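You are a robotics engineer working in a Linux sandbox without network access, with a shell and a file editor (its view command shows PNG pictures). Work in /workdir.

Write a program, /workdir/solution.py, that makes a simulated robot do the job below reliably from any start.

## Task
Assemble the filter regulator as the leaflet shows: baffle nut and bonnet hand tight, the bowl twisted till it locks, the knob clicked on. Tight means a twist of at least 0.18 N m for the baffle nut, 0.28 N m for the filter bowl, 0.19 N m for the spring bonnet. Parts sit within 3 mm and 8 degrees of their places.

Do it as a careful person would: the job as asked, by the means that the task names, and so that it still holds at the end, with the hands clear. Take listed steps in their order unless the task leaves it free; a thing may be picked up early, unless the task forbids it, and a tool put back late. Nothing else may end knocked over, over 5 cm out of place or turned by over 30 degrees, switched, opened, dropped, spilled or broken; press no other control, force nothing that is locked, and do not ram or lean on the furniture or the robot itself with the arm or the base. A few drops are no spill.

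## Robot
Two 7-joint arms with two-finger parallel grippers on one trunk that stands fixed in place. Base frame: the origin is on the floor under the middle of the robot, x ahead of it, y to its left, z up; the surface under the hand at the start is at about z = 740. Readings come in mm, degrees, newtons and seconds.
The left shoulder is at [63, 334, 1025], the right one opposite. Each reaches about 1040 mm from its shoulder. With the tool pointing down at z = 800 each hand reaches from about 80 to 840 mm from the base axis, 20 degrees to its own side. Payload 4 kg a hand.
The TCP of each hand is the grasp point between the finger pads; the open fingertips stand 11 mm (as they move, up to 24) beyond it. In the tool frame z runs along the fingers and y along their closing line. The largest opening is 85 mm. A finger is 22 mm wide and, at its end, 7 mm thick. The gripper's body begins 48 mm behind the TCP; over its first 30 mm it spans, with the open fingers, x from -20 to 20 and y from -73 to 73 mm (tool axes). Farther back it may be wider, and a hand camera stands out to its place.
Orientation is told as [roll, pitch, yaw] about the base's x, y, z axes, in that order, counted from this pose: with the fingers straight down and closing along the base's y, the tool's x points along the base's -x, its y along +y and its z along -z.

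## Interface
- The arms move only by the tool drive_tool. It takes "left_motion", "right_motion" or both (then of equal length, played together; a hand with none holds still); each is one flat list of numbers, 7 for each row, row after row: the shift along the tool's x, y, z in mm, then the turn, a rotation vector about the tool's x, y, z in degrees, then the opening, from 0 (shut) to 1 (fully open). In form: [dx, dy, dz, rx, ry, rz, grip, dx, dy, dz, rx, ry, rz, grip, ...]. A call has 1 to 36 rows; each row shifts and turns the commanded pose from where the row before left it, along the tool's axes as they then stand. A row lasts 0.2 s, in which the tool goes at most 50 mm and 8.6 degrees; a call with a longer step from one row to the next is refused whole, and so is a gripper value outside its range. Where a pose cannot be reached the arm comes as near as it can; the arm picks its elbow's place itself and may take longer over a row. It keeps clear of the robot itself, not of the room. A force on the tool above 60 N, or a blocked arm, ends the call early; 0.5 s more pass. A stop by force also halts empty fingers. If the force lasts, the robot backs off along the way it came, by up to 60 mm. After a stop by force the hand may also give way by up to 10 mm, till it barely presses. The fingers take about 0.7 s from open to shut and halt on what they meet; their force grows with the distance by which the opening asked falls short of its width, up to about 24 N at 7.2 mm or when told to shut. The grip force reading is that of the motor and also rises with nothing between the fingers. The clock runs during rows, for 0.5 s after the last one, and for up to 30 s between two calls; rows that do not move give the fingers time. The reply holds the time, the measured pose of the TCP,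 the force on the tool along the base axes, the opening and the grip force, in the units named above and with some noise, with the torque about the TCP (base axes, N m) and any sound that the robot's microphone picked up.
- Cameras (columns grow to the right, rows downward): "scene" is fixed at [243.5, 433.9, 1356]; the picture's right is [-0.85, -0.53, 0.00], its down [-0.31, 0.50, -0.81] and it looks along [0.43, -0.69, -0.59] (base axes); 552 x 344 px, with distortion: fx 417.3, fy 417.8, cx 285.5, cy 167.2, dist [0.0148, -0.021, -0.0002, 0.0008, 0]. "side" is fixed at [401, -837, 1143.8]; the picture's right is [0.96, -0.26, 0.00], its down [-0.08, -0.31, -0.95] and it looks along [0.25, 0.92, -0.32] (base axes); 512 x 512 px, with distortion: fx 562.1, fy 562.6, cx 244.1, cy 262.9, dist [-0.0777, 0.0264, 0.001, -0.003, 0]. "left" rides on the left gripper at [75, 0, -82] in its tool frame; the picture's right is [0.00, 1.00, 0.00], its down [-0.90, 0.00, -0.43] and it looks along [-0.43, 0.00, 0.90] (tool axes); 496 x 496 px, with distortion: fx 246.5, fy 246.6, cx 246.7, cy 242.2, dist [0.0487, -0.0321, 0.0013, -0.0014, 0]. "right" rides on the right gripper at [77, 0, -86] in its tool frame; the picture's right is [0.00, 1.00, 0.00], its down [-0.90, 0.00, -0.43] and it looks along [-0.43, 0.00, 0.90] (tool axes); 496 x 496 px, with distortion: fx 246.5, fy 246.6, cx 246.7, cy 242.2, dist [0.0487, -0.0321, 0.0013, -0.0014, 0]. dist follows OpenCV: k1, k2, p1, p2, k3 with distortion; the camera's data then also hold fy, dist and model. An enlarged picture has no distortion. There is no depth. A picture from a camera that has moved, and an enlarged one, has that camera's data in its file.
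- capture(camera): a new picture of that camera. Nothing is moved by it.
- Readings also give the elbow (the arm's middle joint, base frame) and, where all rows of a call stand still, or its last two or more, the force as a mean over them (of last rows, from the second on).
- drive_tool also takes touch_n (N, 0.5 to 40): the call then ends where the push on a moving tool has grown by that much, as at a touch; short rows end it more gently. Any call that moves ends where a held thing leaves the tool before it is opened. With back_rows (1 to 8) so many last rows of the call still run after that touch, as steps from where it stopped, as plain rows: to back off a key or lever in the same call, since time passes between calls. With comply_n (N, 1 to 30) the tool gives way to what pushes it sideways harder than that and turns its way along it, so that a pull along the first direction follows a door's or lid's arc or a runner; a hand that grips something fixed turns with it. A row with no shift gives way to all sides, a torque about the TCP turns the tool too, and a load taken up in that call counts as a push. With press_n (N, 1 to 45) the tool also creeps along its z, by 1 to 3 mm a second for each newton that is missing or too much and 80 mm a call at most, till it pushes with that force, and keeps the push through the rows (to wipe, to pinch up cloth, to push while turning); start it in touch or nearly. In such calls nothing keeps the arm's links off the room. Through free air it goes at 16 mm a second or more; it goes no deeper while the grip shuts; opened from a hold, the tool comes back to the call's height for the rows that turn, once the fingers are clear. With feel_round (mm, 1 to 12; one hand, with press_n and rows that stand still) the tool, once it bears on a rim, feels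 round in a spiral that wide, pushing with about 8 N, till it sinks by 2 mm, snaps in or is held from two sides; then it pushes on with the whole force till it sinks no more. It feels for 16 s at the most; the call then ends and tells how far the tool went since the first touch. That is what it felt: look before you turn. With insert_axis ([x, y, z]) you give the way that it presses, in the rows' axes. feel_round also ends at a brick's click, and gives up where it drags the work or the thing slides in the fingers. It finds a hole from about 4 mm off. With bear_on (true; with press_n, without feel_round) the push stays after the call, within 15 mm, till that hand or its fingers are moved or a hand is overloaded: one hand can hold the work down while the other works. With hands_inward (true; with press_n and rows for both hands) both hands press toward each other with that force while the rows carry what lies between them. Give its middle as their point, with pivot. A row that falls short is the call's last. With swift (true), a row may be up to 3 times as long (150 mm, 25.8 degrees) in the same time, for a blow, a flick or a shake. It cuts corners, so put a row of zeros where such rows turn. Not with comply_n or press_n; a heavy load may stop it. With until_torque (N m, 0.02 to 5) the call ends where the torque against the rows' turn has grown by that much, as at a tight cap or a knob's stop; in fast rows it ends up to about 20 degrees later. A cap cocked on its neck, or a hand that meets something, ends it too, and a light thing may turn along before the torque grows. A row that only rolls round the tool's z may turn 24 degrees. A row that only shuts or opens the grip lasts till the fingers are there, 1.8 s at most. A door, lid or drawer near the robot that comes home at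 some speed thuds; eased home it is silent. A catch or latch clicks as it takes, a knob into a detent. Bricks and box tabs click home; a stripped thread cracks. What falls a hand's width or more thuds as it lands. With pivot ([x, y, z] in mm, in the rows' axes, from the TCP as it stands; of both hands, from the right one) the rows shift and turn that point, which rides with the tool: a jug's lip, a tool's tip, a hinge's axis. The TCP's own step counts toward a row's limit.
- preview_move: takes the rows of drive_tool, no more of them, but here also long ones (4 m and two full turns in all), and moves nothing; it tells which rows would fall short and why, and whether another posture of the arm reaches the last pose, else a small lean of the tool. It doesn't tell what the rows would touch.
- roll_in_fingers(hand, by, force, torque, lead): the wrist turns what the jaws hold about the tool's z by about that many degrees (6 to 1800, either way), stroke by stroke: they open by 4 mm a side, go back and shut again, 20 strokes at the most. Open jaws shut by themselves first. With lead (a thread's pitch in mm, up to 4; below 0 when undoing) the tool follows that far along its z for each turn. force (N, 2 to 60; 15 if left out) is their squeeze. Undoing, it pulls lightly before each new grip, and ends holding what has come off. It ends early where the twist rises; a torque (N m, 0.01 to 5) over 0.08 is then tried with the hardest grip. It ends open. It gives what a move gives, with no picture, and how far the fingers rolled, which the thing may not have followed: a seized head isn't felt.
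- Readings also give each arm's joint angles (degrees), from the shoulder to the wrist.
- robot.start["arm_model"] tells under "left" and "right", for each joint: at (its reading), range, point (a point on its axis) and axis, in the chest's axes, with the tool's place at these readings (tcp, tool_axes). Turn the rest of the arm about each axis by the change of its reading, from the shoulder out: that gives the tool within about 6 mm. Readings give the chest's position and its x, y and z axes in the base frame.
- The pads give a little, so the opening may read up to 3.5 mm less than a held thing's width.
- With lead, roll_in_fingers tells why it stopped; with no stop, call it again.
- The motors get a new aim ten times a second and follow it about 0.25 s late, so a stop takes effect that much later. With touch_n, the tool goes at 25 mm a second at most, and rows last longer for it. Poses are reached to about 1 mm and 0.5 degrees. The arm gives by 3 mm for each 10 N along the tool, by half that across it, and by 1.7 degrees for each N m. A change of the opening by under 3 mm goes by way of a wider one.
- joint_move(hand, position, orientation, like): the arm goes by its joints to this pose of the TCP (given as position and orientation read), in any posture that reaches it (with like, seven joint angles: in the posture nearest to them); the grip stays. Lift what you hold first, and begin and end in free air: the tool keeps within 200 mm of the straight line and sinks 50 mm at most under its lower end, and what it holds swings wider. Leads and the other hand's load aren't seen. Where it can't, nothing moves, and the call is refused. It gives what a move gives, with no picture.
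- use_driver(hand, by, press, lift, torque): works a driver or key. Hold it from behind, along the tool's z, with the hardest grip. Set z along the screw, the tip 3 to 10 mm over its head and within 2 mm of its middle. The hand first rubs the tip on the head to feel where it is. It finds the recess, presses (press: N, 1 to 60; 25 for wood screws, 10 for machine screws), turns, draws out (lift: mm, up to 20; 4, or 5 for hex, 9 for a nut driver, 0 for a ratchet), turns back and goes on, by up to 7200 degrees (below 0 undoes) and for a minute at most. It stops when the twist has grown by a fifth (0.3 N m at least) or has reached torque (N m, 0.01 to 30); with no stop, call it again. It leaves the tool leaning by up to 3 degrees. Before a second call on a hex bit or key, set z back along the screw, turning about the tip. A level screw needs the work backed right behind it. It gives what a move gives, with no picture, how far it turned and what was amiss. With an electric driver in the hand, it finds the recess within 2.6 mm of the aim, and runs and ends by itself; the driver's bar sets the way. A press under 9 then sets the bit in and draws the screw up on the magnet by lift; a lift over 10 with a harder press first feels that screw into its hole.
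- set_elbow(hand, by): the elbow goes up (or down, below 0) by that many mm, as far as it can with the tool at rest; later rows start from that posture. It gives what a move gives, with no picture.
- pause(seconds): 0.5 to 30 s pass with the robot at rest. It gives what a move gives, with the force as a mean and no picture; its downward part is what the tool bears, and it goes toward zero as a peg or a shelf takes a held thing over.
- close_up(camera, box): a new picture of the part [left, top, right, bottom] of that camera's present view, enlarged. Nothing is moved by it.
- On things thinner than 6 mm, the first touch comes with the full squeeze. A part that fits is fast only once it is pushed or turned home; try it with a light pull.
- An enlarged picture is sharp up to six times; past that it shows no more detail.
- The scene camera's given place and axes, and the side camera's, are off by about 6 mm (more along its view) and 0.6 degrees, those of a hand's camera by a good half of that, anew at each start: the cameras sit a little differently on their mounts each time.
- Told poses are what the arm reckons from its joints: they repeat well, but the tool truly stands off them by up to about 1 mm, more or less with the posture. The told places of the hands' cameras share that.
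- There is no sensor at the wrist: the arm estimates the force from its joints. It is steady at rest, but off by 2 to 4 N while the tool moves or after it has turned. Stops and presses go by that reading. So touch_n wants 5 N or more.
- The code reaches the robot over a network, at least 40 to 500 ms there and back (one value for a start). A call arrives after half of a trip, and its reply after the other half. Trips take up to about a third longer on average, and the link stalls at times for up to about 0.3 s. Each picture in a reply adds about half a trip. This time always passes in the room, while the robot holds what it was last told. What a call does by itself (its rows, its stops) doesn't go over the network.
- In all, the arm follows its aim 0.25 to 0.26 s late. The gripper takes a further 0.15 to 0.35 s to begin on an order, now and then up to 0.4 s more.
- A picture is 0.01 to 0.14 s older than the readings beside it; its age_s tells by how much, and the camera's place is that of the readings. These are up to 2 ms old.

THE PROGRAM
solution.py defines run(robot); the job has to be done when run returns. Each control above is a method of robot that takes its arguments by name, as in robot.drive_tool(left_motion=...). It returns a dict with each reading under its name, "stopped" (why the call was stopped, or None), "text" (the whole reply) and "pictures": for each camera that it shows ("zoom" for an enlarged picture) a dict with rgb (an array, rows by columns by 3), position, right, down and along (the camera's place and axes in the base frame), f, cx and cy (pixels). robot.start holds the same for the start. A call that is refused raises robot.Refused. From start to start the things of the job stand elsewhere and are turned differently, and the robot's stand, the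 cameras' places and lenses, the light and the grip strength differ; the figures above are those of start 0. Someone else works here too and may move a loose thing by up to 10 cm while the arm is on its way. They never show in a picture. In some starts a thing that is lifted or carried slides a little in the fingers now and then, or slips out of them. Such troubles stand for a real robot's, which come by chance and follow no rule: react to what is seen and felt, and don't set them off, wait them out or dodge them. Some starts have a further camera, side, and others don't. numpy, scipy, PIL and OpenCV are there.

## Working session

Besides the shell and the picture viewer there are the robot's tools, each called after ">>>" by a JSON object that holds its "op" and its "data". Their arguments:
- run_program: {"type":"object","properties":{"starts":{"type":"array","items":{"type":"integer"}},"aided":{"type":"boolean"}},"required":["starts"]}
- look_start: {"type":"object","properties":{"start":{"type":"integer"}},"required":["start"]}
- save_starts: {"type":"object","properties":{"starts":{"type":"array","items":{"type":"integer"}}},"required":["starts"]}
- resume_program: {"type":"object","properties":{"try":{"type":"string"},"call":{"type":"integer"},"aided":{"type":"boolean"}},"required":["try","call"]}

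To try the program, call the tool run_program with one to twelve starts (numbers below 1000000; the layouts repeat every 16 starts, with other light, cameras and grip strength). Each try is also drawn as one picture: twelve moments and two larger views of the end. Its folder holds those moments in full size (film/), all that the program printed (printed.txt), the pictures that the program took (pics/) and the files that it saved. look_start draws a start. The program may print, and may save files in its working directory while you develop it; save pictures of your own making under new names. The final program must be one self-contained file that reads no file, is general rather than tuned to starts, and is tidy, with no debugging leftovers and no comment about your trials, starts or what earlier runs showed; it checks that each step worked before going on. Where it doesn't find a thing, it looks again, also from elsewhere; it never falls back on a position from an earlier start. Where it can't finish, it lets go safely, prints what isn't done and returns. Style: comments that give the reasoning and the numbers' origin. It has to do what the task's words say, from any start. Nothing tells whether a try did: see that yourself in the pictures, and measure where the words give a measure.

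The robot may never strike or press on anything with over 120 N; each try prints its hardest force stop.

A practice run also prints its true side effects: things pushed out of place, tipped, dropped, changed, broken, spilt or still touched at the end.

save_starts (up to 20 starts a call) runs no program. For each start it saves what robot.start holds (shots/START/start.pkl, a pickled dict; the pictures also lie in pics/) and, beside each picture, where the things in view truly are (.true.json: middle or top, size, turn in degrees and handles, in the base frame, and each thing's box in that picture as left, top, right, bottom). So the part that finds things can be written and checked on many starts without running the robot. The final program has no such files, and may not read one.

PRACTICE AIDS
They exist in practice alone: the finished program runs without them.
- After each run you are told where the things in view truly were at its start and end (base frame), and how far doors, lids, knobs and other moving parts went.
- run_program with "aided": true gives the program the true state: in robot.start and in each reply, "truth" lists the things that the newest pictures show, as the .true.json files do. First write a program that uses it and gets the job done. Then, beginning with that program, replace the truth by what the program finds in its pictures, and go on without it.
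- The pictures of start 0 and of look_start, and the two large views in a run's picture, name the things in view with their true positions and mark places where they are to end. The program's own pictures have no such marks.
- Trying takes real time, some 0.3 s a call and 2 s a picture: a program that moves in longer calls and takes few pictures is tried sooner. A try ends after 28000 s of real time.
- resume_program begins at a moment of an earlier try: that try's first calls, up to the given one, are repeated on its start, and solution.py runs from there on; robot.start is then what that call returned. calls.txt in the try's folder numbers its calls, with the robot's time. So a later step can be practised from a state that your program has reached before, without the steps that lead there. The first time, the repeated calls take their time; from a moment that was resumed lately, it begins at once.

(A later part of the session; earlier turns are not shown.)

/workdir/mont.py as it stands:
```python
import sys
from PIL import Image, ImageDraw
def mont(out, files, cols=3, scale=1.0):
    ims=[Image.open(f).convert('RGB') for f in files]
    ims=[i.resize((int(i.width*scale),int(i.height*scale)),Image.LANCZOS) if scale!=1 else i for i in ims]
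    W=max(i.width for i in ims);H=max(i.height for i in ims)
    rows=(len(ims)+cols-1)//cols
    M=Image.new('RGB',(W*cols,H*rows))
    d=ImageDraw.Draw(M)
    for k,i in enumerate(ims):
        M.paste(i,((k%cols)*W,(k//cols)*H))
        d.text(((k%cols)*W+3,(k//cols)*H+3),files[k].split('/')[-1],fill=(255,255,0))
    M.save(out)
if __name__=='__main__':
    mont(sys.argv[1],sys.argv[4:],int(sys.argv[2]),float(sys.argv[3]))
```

```bash
cd /workdir && sed -n '312,392p;492,575p' runs/015_start0/calls.log | grep -v "fit .* d \[.*0.0\].* q 0\.[5-9].*true-fit" | cut -c1-140 | sed 's/  */ /g' | awk 'NR<20 || NR>30'; grep -m2 -h "TOUCH\|as much" runs/015_start*/calls.log runs/013_start2/calls.log | cut -c1-420
```

```text
271 667.8 left: 4 press_n: 6 [664.6 69.5 823.1] yaw 118.5 F [-1.4 -0.3 5.0] T 0.13 w 45.6 
272 669.5 left: 4 press_n: 6 [664.5 69.7 823.4] yaw 110.7 F [-2.4 0.4 6.7] T 0.21 w 45.6 
273 671.2 left: 4 press_n: 6 [664.7 69.7 823.3] yaw 102.7 F [-2.5 0.0 5.9] T 0.24 w 45.6 
274 673.0 left: 4 press_n: 6 [665.3 71.1 822.8] yaw 94.9 F [-3.1 3.6 7.2] T 0.32 w 45.6 
275 674.8 left: 4 press_n: 6 [665.9 72.6 822.6] yaw 86.8 F [-0.2 4.4 6.6] T 0.29 w 45.6 
276 676.5 left: 4 press_n: 6 [667.0 74.3 821.8] yaw 79.2 F [-1.0 7.2 3.5] T 0.38 w 45.6 
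277 678.3 left: 4 press_n: 6 [667.3 72.9 821.7] yaw 71.3 F [1.3 6.2 7.5] T 0.36 w 45.1 
278 680.0 left: 4 press_n: 6 [668.4 73.1 821.2] yaw 62.9 F [0.3 4.4 6.0] T 0.24 w 45.6 
279 681.8 left: 4 press_n: 6 [669.5 73.9 820.6] yaw 55.4 F [4.1 5.3 6.9] T 0.38 w 45.6 
280 683.5 left: 4 press_n: 6 [668.0 71.1 820.2] yaw 47.3 F [2.6 3.2 5.8] T 0.28 w 45.1 
281 685.4 left: 4 press_n: 6 [668.2 70.4 819.4] yaw 38.9 F [3.4 1.8 5.1] T 0.18 w 45.6 
282 687.1 left: 4 press_n: 6 [670.0 70.9 819.1] yaw 31.3 F [4.5 3.1 6.4] T 0.37 w 45.6 
283 688.8 left: 4 press_n: 6 [668.2 69.8 818.3] yaw 22.9 F [3.0 1.2 6.0] T 0.2 w 45.6 
284 690.6 left: 4 press_n: 6 [667.2 68.7 817.7] yaw 14.7 F [-0.5 3.4 6.4] T 0.18 w 45.1 
285 692.3 left: 4 press_n: 6 [668.5 68.7 817.8] yaw 7.0 F [1.4 1.2 6.5] T 0.35 w 45.6 
286 694.0 left: 4 press_n: 6 [665.4 68.2 817.6] yaw -1.1 F [-4.4 4.0 7.9] T 0.23 w 45.6 
287 695.7 left: 4 press_n: 6 [664.4 68.0 817.4] yaw -9.1 F [-5.9 3.7 5.1] T 0.21 w 45.6 
288 698.1 left: 2 [664.7 68.4 817.3] yaw -9.0 F [-5.3 3.7 -5.0] T -0.15 w 53.5 
 # twist 0.42
305 727.0 left: 11 [439.2 419.9 1020.4] yaw 0.0 F [-3.4 3.5 -4.1] T -0.06 w 85.2 
306 732.1 right: 15 [643.7 -79.6 799.2] yaw -69.6 F [1.8 1.3 -2.0] T 0.32 w 18.0 
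308 734.1 right: 2 [644.6 -78.9 799.3] yaw -69.6 F [1.9 0.2 -2.0] T 0.33 w 18.0 
309 736.3 right: 6 touch_n: 8 [644.0 -79.6 775.8] yaw -69.6 F [-0.3 -0.2 0.9] T 0.1 w 18.0 
310 738.3 right: 2 [644.4 -79.4 775.3] yaw -70.1 F [-0.7 1.0 1.6] T -0.01 w 6.0 
311 739.8 right: 3 [644.6 -79.1 787.8] yaw -70.1 F [-2.1 -0.3 -0.6] T -0.05 w 6.0 
312 744.4 right: 18 [650.9 -10.3 831.5] yaw 30.0 F [-5.3 3.4 -0.9] T 0.71 w 6.0 
 # fit 124 valve poppet [652.9, -9.6, 53.2] d [2.4, 1.4, -2.7] tilt [-0.5, -1.1] q 0.41 | true-fit [-1.9, -0.4, 2.8]
 # error [-1.57, -2.38, -3.57]
314 746.7 right: 2 [649.5 -12.9 827.5] yaw 30.0 F [-6.1 3.4 -0.7] T 0.68 w 6.0 
 # error [-0.17, 0.23, -6.57]
315 748.2 right: 3 touch_n: 6 [649.7 -12.4 820.7] yaw 30.0 F [1.3 0.3 0.1] T -0.07 w 6.0 
 # fit 126 valve poppet [651.7, -11.4, 42.1] d [0.2, 0.2, -0.7] tilt [0.0, -1.3] q 0.42 | true-fit [-2.7, -0.6, 3.9]
 # error [-0.5, -0.46, -1.05]
317 750.5 right: 2 [649.4 -12.3 819.8] yaw 30.0 F [0.6 1.0 0.1] T -0.05 w 6.0 
 # error [-0.2, -0.56, -1.65]
318 751.8 right: 2 [649.1 -13.5 818.3] yaw 30.0 F [0.4 1.7 -1.0] T -0.1 w 6.0 
 # error [0.1, 0.64, -1.65]
319 753.1 right: 2 [649.3 -13.4 816.0] yaw 30.0 F [-2.2 1.5 -0.1] T -0.11 w 6.0 
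 # error [-0.11, 0.55, -8.35]
320 754.9 right: 4 touch_n: 6 [649.3 -12.3 811.1] yaw 30.0 F [0.8 -2.1 3.4] T 0.02 w 6.0 
321 757.8 right: 10 press_n: 6 [649.8 -11.9 810.8] yaw 30.0 F [1.2 -1.5 7.0] T 0.03 w 6.0 
 # foot at 32.1 
 # error [-0.74, -0.97, 10.84]
322 759.5 right: 4 [649.1 -13.1 816.4] yaw 30.0 F [2.7 -0.2 -1.1] T 0.03 w 6.0 
 # fit 128 valve poppet [650.4, -13.3, 39.6] d [-1.1, -1.4, 2.3] q 0.37 | true-fit [-1.4, 0.3, 1.4] TILT 3
 # error [1.04, 1.7, 0.99]
324 761.8 right: 2 [649.6 -11.6 817.1] yaw 30.0 F [2.1 0.7 -1.8] T 0.02 w 6.0 
 # error [0.51, 0.25, -1.21]
325 763.0 right: 2 [650.1 -11.1 816.1] yaw 30.0 F [2.0 -1.1 -1.9] T -0.06 w 6.0 
 # error [0.06, -0.22, -1.71]
326 764.4 right: 2 [650.1 -11.2 814.0] yaw 30.0 F [1.6 0.0 -2.0] T -0.03 w 6.0 
 # error [0.06, -0.12, -8.61]
327 766.2 right: 4 touch_n: 6 [650.8 -11.4 805.9] yaw 30.0 F [3.1 0.1 0.6] T 0.03 w 6.0 
 # foot at 29.49 
328 768.1 right: 2 [650.3 -11.6 805.6] yaw 30.0 F [1.1 -0.8 1.1] T -0.12 w 10.1 
329 769.8 right: 4 [650.1 -11.0 829.6] yaw 30.0 F [0.5 -2.4 0.4] T 0.01 w 10.1 
330 771.5 right: 2 [650.2 -11.2 829.3] yaw 30.0 F [0.3 -2.3 1.1] T 0.08 w 28.1 
 # fit 130 head [657.3, 27.6, 0.0] d [-0.7, -0.5, 0.1] yaw -99.7 q 0.55 | true-fit [-0.3, 0.4, -0.0] -100.0
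332 776.1 right: 10 [631.5 -169.7 1030.3] yaw 0.2 F [2.0 -4.3 1.1] T -0.2 w 84.7 
 # foot at 41.1 
408 912.4 right: 2 [651.0 -11.5 829.1] yaw -0.3 F [-0.6 -0.5 1.3] T -0.06 w 37.2 
409 914.5 right: 6 [650.9 -11.5 871.7] yaw -0.2 F [-1.2 0.1 0.8] T -0.06 w 37.2 
410 916.3 right: 2 [650.9 -11.4 871.8] yaw -0.2 F [-1.4 -0.4 0.2] T -0.03 w 51.1 
 # fit 160 spring bonnet [651.0, -11.5, 41.1] d [0.0, 0.1, 0.0] q 0.48 | true-fit [0.0, 0.5, -0.1]
412 920.1 right: 9 [630.2 -169.9 1031.6] yaw -0.2 F [-0.1 0.8 0.3] T -0.1 w 85.2 
413 923.3 left: 11 [630.2 169.3 1030.3] yaw -0.1 F [-4.9 4.8 -5.2] T -0.21 w 85.2 
 # site [658.15, 27.87, 740.05] -100.18 []
418 929.8 right: 11 [439.4 -420.3 1021.1] yaw -0.2 F [-0.4 -1.5 -0.9] T -0.02 w 85.2 
419 934.5 left: 18 [678.0 138.5 815.8] yaw 79.9 F [-1.5 1.8 -0.2] T 0.28 w 80.4 
 # fit 163 head [657.6, 28.1, 0.0] d [-0.6, 0.3, -0.0] yaw -99.9 q 0.49 | true-fit [0.4, -0.1, -0.0] -100.0
421 937.3 left: 2 [675.2 132.2 809.2] yaw 80.4 F [-3.2 1.5 -0.8] T 0.4 w 80.4 
422 940.8 left: 13 touch_n: 10 [667.7 90.2 766.2] yaw 80.4 F [-0.3 -0.2 1.0] T 0.0 w 80.4 
423 943.2 left: 2 [668.2 90.4 766.7] yaw 80.3 F [0.3 0.6 0.6] T -0.19 w 55.9 
424 947.8 right: 15 [651.1 -11.1 862.8] yaw 0.3 F [0.3 -1.8 0.0] T 0.03 w 51.1 
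 # fit 165 spring bonnet [650.9, -11.3, 41.1] d [-0.6, 0.2, 0.0] q 0.48 | true-fit [0.1, 0.3, -0.1]
426 950.7 right: 2 [651.1 -11.0 863.2] yaw 0.3 F [-0.3 -1.9 -0.1] T 0.01 w 41.3 
427 953.3 right: 8 touch_n: 8 [651.3 -10.9 829.4] yaw 0.2 F [-1.0 2.0 0.1] T 0.19 w 41.3 
428 955.3 right: 2 [651.2 -11.1 829.7] yaw 0.3 F [-0.9 0.2 0.9] T 0.15 w 29.3 
429 957.2 right: 5 press_n: 6 [651.2 -11.0 829.7] yaw 0.3 F [-1.3 0.4 5.7] T 0.16 w 29.3 
430 963.7 right: 22 press_n: 6 until_torque: 0.28500000000000003 [651.3 -10.8 828.7] yaw 160.1 F [3.1 -2.9 5.2] T -0.79 w 29.3 
431 965.9 right: 2 [651.3 -10.8 828.7] yaw 160.1 F [4.8 -1.9 1.2] T -0.77 w 37.2 
432 969.0 right: 7 [651.0 -11.0 825.9] yaw -100.2 F [4.5 -2.0 0.4] T -0.52 w 37.2 
433 1027.8 roll_in_fingers hand: right by: 720 lead: 2.0 torque: 0.26599999999999996 force: 20 [651.6 -11.1 823.2] yaw 162.8 F [5.5 -3.0 1.8
434 1034.4 right: 28 [651.4 -10.8 823.4] yaw 0.1 F [-1.4 1.8 1.0] T 0.02 w 43.9 
435 1036.1 right: 4 [651.3 -11.0 823.0] yaw -10.2 F [0.5 2.2 -1.3] T -0.09 w 43.9 
436 1038.0 right: 2 [651.2 -11.0 822.9] yaw -10.2 F [1.2 1.5 -0.1] T -0.16 w 29.3 
437 1039.5 right: 3 [651.2 -11.0 822.9] yaw -13.6 F [0.2 1.8 -0.4] T 0.09 w 29.3 
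438 1041.1 right: 3 [651.6 -11.0 822.9] yaw -17.6 F [1.2 -0.9 -1.7] T 0.11 w 29.3 
439 1042.6 right: 3 [651.5 -11.1 822.8] yaw -21.8 F [1.3 1.0 -1.0] T 0.08 w 28.8 
440 1044.1 right: 3 [651.6 -11.2 822.8] yaw -25.5 F [1.0 0.1 -1.1] T 0.03 w 28.8 
441 1045.6 right: 3 [651.4 -11.2 822.8] yaw -29.7 F [1.8 -0.7 -0.4] T 0.08 w 29.3 
442 1047.1 right: 3 [651.5 -11.4 822.8] yaw -34.0 F [2.5 -0.2 -0.8] T -0.04 w 29.3 
443 1048.6 right: 3 [651.4 -11.4 822.8] yaw -37.7 F [2.1 0.6 0.5] T 0.06 w 28.8 
444 1050.3 right: 3 [651.5 -11.3 822.8] yaw -41.7 F [3.0 -1.0 0.7] T -0.15 w 29.3 
445 1051.8 right: 3 [651.7 -11.1 822.8] yaw -45.8 F [0.6 -1.7 0.7] T 0.04 w 29.3 
446 1053.3 right: 3 [651.6 -11.2 822.8] yaw -49.6 F [1.4 -0.9 0.1] T 0.14 w 29.3 
447 1054.8 right: 3 [651.5 -11.4 822.8] yaw -53.4 F [2.0 -0.8 0.8] T 0.03 w 29.3 
448 1056.3 right: 3 [651.9 -12.0 822.8] yaw -57.8 F [0.4 -2.8 -0.2] T 0.0 w 29.3 
449 1058.3 right: 2 [651.8 -11.2 823.7] yaw -58.1 F [2.3 -0.5 0.1] T -0.39 w 37.2 
 # twist 0.23
450 1061.0 right: 9 [651.5 -11.2 823.4] yaw 0.1 F [-1.0 2.5 0.0] T -0.01 w 37.2 
451 1062.8 right: 4 [651.4 -10.9 823.3] yaw -9.9 F [-0.5 0.6 -0.7] T 0.08 w 37.2 
452 1064.5 right: 2 [651.3 -11.1 823.2] yaw -9.9 F [-1.1 -0.2 -1.0] T -0.02 w 29.3 
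453 1066.1 right: 3 [651.2 -11.1 823.1] yaw -13.8 F [0.3 1.1 -1.1] T 0.07 w 29.3 
454 1067.6 right: 3 [651.2 -11.1 823.1] yaw -17.8 F [1.4 -0.6 -0.2] T 0.07 w 28.8 
455 1069.1 right: 3 [651.0 -11.1 823.1] yaw -21.8 F [0.8 0.1 -0.8] T -0.02 w 29.3 
456 1070.7 right: 3 [651.6 -11.3 823.1] yaw -25.5 F [1.0 -0.3 -0.3] T -0.01 w 29.3 
457 1072.2 right: 3 [651.7 -11.4 823.0] yaw -29.8 F [0.8 -1.2 1.7] T 0.01 w 29.3 
458 1073.8 right: 3 [651.4 -11.4 823.0] yaw -33.8 F [1.3 -0.1 -0.2] T 0.08 w 28.8 
459 1075.4 right: 3 [651.4 -11.6 823.0] yaw -37.9 F [1.2 -0.7 -0.1] T 0.03 w 29.3 
460 1077.1 right: 3 [651.4 -11.6 823.0] yaw -41.7 F [-0.7 -2.3 1.6] T -0.04 w 29.3 
461 1078.6 right: 3 [651.2 -11.2 823.0] yaw -46.1 F [-0.3 -2.8 3.6] T -0.07 w 28.8 
462 1080.2 right: 3 [651.1 -11.2 822.9] yaw -49.9 F [-1.1 -3.4 1.0] T -0.08 w 29.3 
463 1082.5 right: 3 [651.2 -11.6 822.8] yaw -53.6 F [1.3 -2.1 0.0] T -0.29 w 29.3 
464 1084.0 right: 3 [650.8 -11.1 823.0] yaw -57.8 F [1.7 -3.1 -1.5] T -0.25 w 29.3 
465 1086.5 right: 2 [651.3 -10.7 823.6] yaw -58.3 F [2.4 -0.2 -0.4] T -0.28 w 37.2 
 # twist 0.0
466 1089.1 right: 9 [651.3 -11.3 823.6] yaw -0.2 F [-0.5 1.5 -0.4] T -0.06 w 37.2 
467 1090.9 right: 4 [651.4 -11.6 823.3] yaw -10.1 F [-1.4 1.2 1.0] T -0.1 w 37.2 
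468 1092.6 right: 2 [651.4 -11.4 823.3] yaw -10.1 F [-0.9 2.8 -0.4] T -0.14 w 29.3 
469 1094.2 right: 3 [651.1 -11.3 823.3] yaw -14.0 F [0.5 0.9 0.3] T -0.01 w 29.3 
470 1095.8 right: 3 [651.3 -11.3 823.2] yaw -17.8 F [-0.1 1.0 0.7] T 0.03 w 28.8 
471 1097.3 right: 3 [651.1 -11.2 823.2] yaw -21.7 F [0.5 0.3 -0.3] T 0.03 w 29.3 
472 1099.0 right: 3 [651.0 -11.2 823.2] yaw -25.9 F [0.2 0.8 1.0] T 0.17 w 29.3 
473 1100.5 right: 3 [651.1 -11.3 823.2] yaw -29.7 F [1.3 1.2 1.3] T -0.1 w 29.3 
474 1102.0 right: 3 [650.9 -11.2 823.2] yaw -33.7 F [1.4 -0.5 -0.3] T -0.02 w 28.8 
475 1103.5 right: 3 [651.0 -11.3 823.2] yaw -37.7 F [2.0 -0.4 0.4] T -0.06 w 29.3 
476 1105.2 right: 3 [650.9 -11.4 823.1] yaw -41.7 F [0.3 -1.6 0.4] T -0.04 w 29.3 
477 1106.8 right: 3 [650.9 -11.4 823.1] yaw -45.8 F [2.2 0.9 -0.3] T -0.09 w 28.8 
478 1108.3 right: 3 [650.9 -11.5 823.1] yaw -49.8 F [1.4 -1.1 1.3] T -0.08 w 29.3 
479 1109.8 right: 3 [650.7 -11.3 823.1] yaw -53.8 F [2.6 -1.5 -0.9] T -0.11 w 29.3 
480 1111.4 right: 3 [651.1 -11.8 823.1] yaw -57.7 F [2.2 -2.7 0.2] T -0.08 w 29.3 
481 1113.2 right: 2 [651.5 -11.1 823.2] yaw -58.2 F [1.2 -2.2 -0.5] T -0.32 w 37.2 
 # twist 0.27
482 1115.3 right: 6 [651.3 -11.2 870.4] yaw -58.2 F [1.8 1.4 0.3] T -0.46 w 37.2 
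484 1118.2 right: 4 [651.3 -11.2 902.1] yaw -58.2 F [3.2 -2.0 -1.4] T -0.26 w 37.2 
485 1120.0 left: 2 [668.2 90.6 766.7] yaw 80.0 F [0.1 -0.4 0.4] T -0.06 w 76.1 
354 812.5  right: 7 touch_n: 6 [650.5 -11.0 810.6] yaw 30.1 F [-0.4 -0.5 1.0] T 0.05 w 10.8 stopped: TOUCH row 7
407 910.5  right: 8 touch_n: 6 [651.0 -11.5 829.1] yaw -0.3 F [-0.9 -0.5 1.6] T -0.1 w 28.8 stopped: TOUCH row 8
225 470.7  left: 10 touch_n: 6 [658.3 32.7 827.0] yaw 0.1 F [0.3 -1.0 2.1] T 0.04 w 45.5 stopped: TOUCH row 10
324 610.5  left: 9 touch_n: 6 [578.0 101.1 773.0] yaw 19.7 F [0.7 0.3 0.5] T -0.05 w 10.8 stopped: TOUCH row 9
39 555.1  left: 6 touch_n: 6 [585.5 -55.7 851.9] yaw -20.9 F [1.0 2.2 0.9] T -0.09 w 32.3 g 31 stopped: "stopped in row 4 (left hand): the force on the tool changed by as much as was asked; the commanded pose now lies on the rows line as far along as the tool got"
```

```bash
cd /workdir && grep -n "set on\|shift\|level\|twist\|foot at" runs/015_start3/calls.log | cut -c1-100 | head -36 | tr '\n' ';'; echo; grep -n -B4 "MISHAP the right" runs/015_start3/calls.log | cut -c1-330 | sed -n '6,24p'
```

```text
17:   # shift head left lean -8 gap 8.0;47:   # level left [0.32, -0.64, -0.0] 740.37;50:   # level left [0.04, -0.09, -0.0] 740.65;56:   # level right [-0.05, 0.29, -0.0] 740.46;59:   # level right [-0.01, -0.3, 0.0] 740.32;60:   # set on swirl ring left gap 8.0;79:   # foot at 42.71 ;97:   # set on filter element left gap 8.0;122:   # foot at 44.18 ;139:   # shift baffle nut right lean 15 gap 8.0;162:   # set on baffle nut left gap 8.0;181:   # foot at 81.01 ;215:186 412.8 roll_in_fingers hand: left by: 720 lead: 1.0 torque: 0.252 force: 20 [658.6 31.9 836.8;221:   # twist 0.3;240:   # set on filter bowl left gap 8.0;265:   # foot at 37.04 ;311:   # twist 0.69;329: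   # set on valve poppet right gap 8.0;354:   # foot at 29.46 ;368:   # shift diaphragm left lean 0 gap 8.0;388:   # set on diaphragm right gap 8.0;409:   # foot at 36.59 ;422:   # shift range spring right lean 8 gap 8.0;441:   # set on range spring right gap 8.0;462:   # foot at 40.31 ;474:   # set on spring bonnet right gap 8.0;499:   # foot at 41.54 ;527:448 853.5 roll_in_fingers hand: right by: 720 lead: 2.0 torque: 0.26599999999999996 force: 20 [6;536:   # twist 0.47;549:   # set on setting knob right gap 8.0;571:   # foot at 76.71 ;585:   # shift setting knob right lean 8 gap -9.22;600:   # shift setting knob right lean 8 gap -8.32;615:   # shift setting knob right lean 8 gap -8.59;636:   # shift setting knob right lean 8 gap -2.48;650:   # shift setting knob right lean 8 gap -9.41;
--
708-   # site [639.22, -8.55, 740.0] -85.94 []
709-   # shift setting knob right lean 0 gap -10.0
710-615 1074.1  left: 11 [439.1 419.2 1020.1] yaw 0.5 F [2.4 4.9 2.0] T -0.03 w 85.1 
711-616 1077.7  right: 11 [671.6 -13.4 814.4] yaw 0.0 F [-2.1 -1.9 16.7] T 0.09 w 45.1 
712:   # MISHAP the right hand fell short of its aim
--
721-   # site [638.73, -8.92, 740.0] -86.08 []
722-   # shift setting knob right lean 0 gap -12.39
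723-627 1093.6  left: 11 [438.9 419.6 1020.1] yaw 0.5 F [2.1 4.6 1.6] T -0.05 w 85.1 
724-628 1097.0  right: 11 [670.7 -12.3 811.9] yaw -0.2 F [-3.0 -4.4 15.9] T -0.08 w 45.5 
725:   # MISHAP the right hand fell short of its aim
--
733-   # site [637.59, -9.38, 740.0] -86.56 []
734-   # shift setting knob right lean 0 gap -13.17
735-638 1112.0  left: 11 [438.9 419.4 1020.2] yaw 0.5 F [2.1 4.0 1.7] T 0.04 w 85.1 
736-639 1115.4  right: 11 [668.9 -13.0 812.2] yaw -0.2 F [-2.8 -2.1 15.9] T -0.05 w 45.5 
737:   # MISHAP the right hand fell short of its aim
--
```

```bash
cd /workdir && R=runs/015_start0; python3 mont.py pics/m1.png 4 0.95 $R/f123.jpg $R/f124.jpg $R/f126.jpg $R/f128.jpg $R/f131.jpg $R/f041.jpg $R/f039.jpg $R/f165.jpg; grep -h "fit 123 \|fit 131 " $R/calls.log; grep -h "poppet" runs/015_start3/calls.log | tail -6 | cut -c1-160; sed -n 3,17p runs/013_start2/calls.log | cut -c1-130 | tail -3; sed -n '28,52p' runs/013_start2/calls.log | cut -c1-110
```

```text
   # fit 123 valve poppet [644.3, -78.8, 0.0] d [0.6, 0.9, 0.0] q 0.63 | true-fit [-0.3, -0.2, -0.0]
   # fit 131 valve poppet [649.9, -12.1, 18.0] d [-0.7, -0.2, 0.0] q 0.7 | true-fit [0.1, 1.1, -0.0]
   # fit 116 valve poppet [526.8, -79.3, 0.0] d [0.2, -0.3, 0.0] q 0.52 | true-fit [0.2, 0.3, -0.0]
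   # set on valve poppet right gap 8.0
   # fit 117 valve poppet [527.1, -79.0, -0.0] d [0.3, 0.4, -0.0] q 0.66 | true-fit [-0.1, -0.0, 0.0]
   # fit 118 valve poppet [657.2, -45.4, 52.7] d [1.4, 1.2, -2.1] tilt [-1.0, -0.6] q 0.39 | true-fit [-1.2, -1.6, 2.3]
   # fit 120 valve poppet [655.4, -45.8, 42.9] d [-0.7, 0.9, -0.1] tilt [-0.5, -0.8] q 0.39 | true-fit [-0.4, -2.2, 2.1]
   # fit 123 valve poppet [656.4, -47.0, 17.9] d [0.0, 0.2, 0.0] q 0.66 | true-fit [0.6, -0.0, 0.1]
   # ('spring bonnet', [586.0, -56.0, 802.0], 132.0, 0, [776.0, 827.0]) ('regulator head', [582.0, -16.0, 783.0], -83.0, 0, [740.0
5 512.8 pause seconds: 0.5 [585.0 -55.0 822.2] yaw 81.0 F [0.3 -0.8 0.6] T -0.19 w 42.9 g 0 
6 514.2  right: 2 [585.4 -55.1 822.4] yaw 80.9 F [1.3 -1.5 0.9] T -0.19 w 28.9 g 32 
   # ('spring bonnet', [585.0, -56.0, 802.0], 127.0, 0, [776.0, 827.0]) ('regulator head', [581.0, -16.0, 783.
18 525.8  right: 5 [584.9 -55.0 822.4] yaw 45.4 F [0.9 0.6 0.1] T 0.06 w 28.9 g 32 
   # ('spring bonnet', [585.0, -56.0, 802.0], 127.0, 0, [776.0, 827.0]) ('regulator head', [581.0, -16.0, 784.
20 527.4  right: 2 [584.9 -55.0 822.3] yaw 44.9 F [-0.1 0.1 0.2] T -0.09 w 44.8 g 0 
21 528.5 pause seconds: 0.5 [584.9 -55.0 822.4] yaw 44.9 F [-0.1 0.3 0.4] T -0.1 w 44.8 g 0 
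22 529.7  right: 3 [584.6 -55.1 902.9] yaw 44.9 F [-1.2 0.0 1.0] T -0.2 w 44.8 g 0 
23 532.5  right: 11 [478.7 -329.7 950.2] yaw -0.2 F [0.5 0.5 -0.1] T -0.02 w 84.7 g 0 
24 533.9  left: 2 [574.0 47.5 766.8] yaw 96.6 F [-1.1 0.1 0.4] T 0.0 w 80.9 g 0 
25 535.5  left: 5 [568.2 97.2 815.9] yaw 96.7 F [-0.3 -0.2 0.4] T -0.19 w 80.9 g 0 
26 536.9  left: 4 [567.9 96.5 916.2] yaw 96.6 F [0.6 1.1 0.1] T -0.17 w 80.9 g 0 
27 541.0  left: 17 [480.1 329.9 950.2] yaw 0.3 F [0.1 2.0 0.8] T -0.17 w 85.1 g 0 
   # cal [1.59, -1.91, -1.97, -0.0, 0.01, 0.02] 0.97
31 545.1  left: 14 [757.0 62.5 789.7] yaw -21.0 F [-1.3 2.6 2.2] T -0.18 w 52.4 g 0 
33 546.8  left: 4 [755.7 63.6 767.3] yaw -21.0 F [0.9 4.1 2.4] T -0.22 w 52.4 g 0 
34 548.4  left: 2 [755.7 63.5 767.5] yaw -21.0 F [0.7 4.3 2.4] T -0.2 w 32.3 g 31 
35 550.2  left: 5 [756.1 63.4 897.3] yaw -21.0 F [1.0 2.7 2.3] T -0.14 w 32.3 g 31 
36 552.4  left: 8 [583.6 -55.3 859.6] yaw -20.9 F [0.4 3.6 1.9] T -0.17 w 32.3 g 31 
   # [587.78, -55.59, 775.97] [585.64, -55.21, 832.8] 0.47
38 553.8  left: 2 [586.0 -56.2 856.0] yaw -20.9 F [0.3 2.7 0.7] T -0.25 w 32.3 g 31 
39 555.1  left: 6 touch_n: 6 [585.5 -55.7 851.9] yaw -20.9 F [1.0 2.2 0.9] T -0.09 w 32.3 g 31 stopped: "stopp
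   # ('setting knob', [587.0, -56.0, 835.0], -132.0, 0, [824.0, 846.0]) ('regulator head', [582.0, -16.0, 783.
41 556.9  left: 5 [585.9 -55.4 851.0] yaw -20.9 F [-0.7 1.7 2.0] T -0.1 w 32.3 g 32 
   # ('setting knob', [587.0, -56.0, 835.0], -132.0, 0, [823.0, 846.0]) ('regulator head', [582.0, -16.0, 783.
43 558.6  left: 5 [585.7 -55.8 849.1] yaw -20.9 F [0.0 1.7 1.9] T 0.01 w 32.3 g 31 
   # ('setting knob', [587.0, -56.0, 833.0], -132.0, 0, [822.0, 844.0]) ('regulator head', [582.0, -16.0, 783.
```

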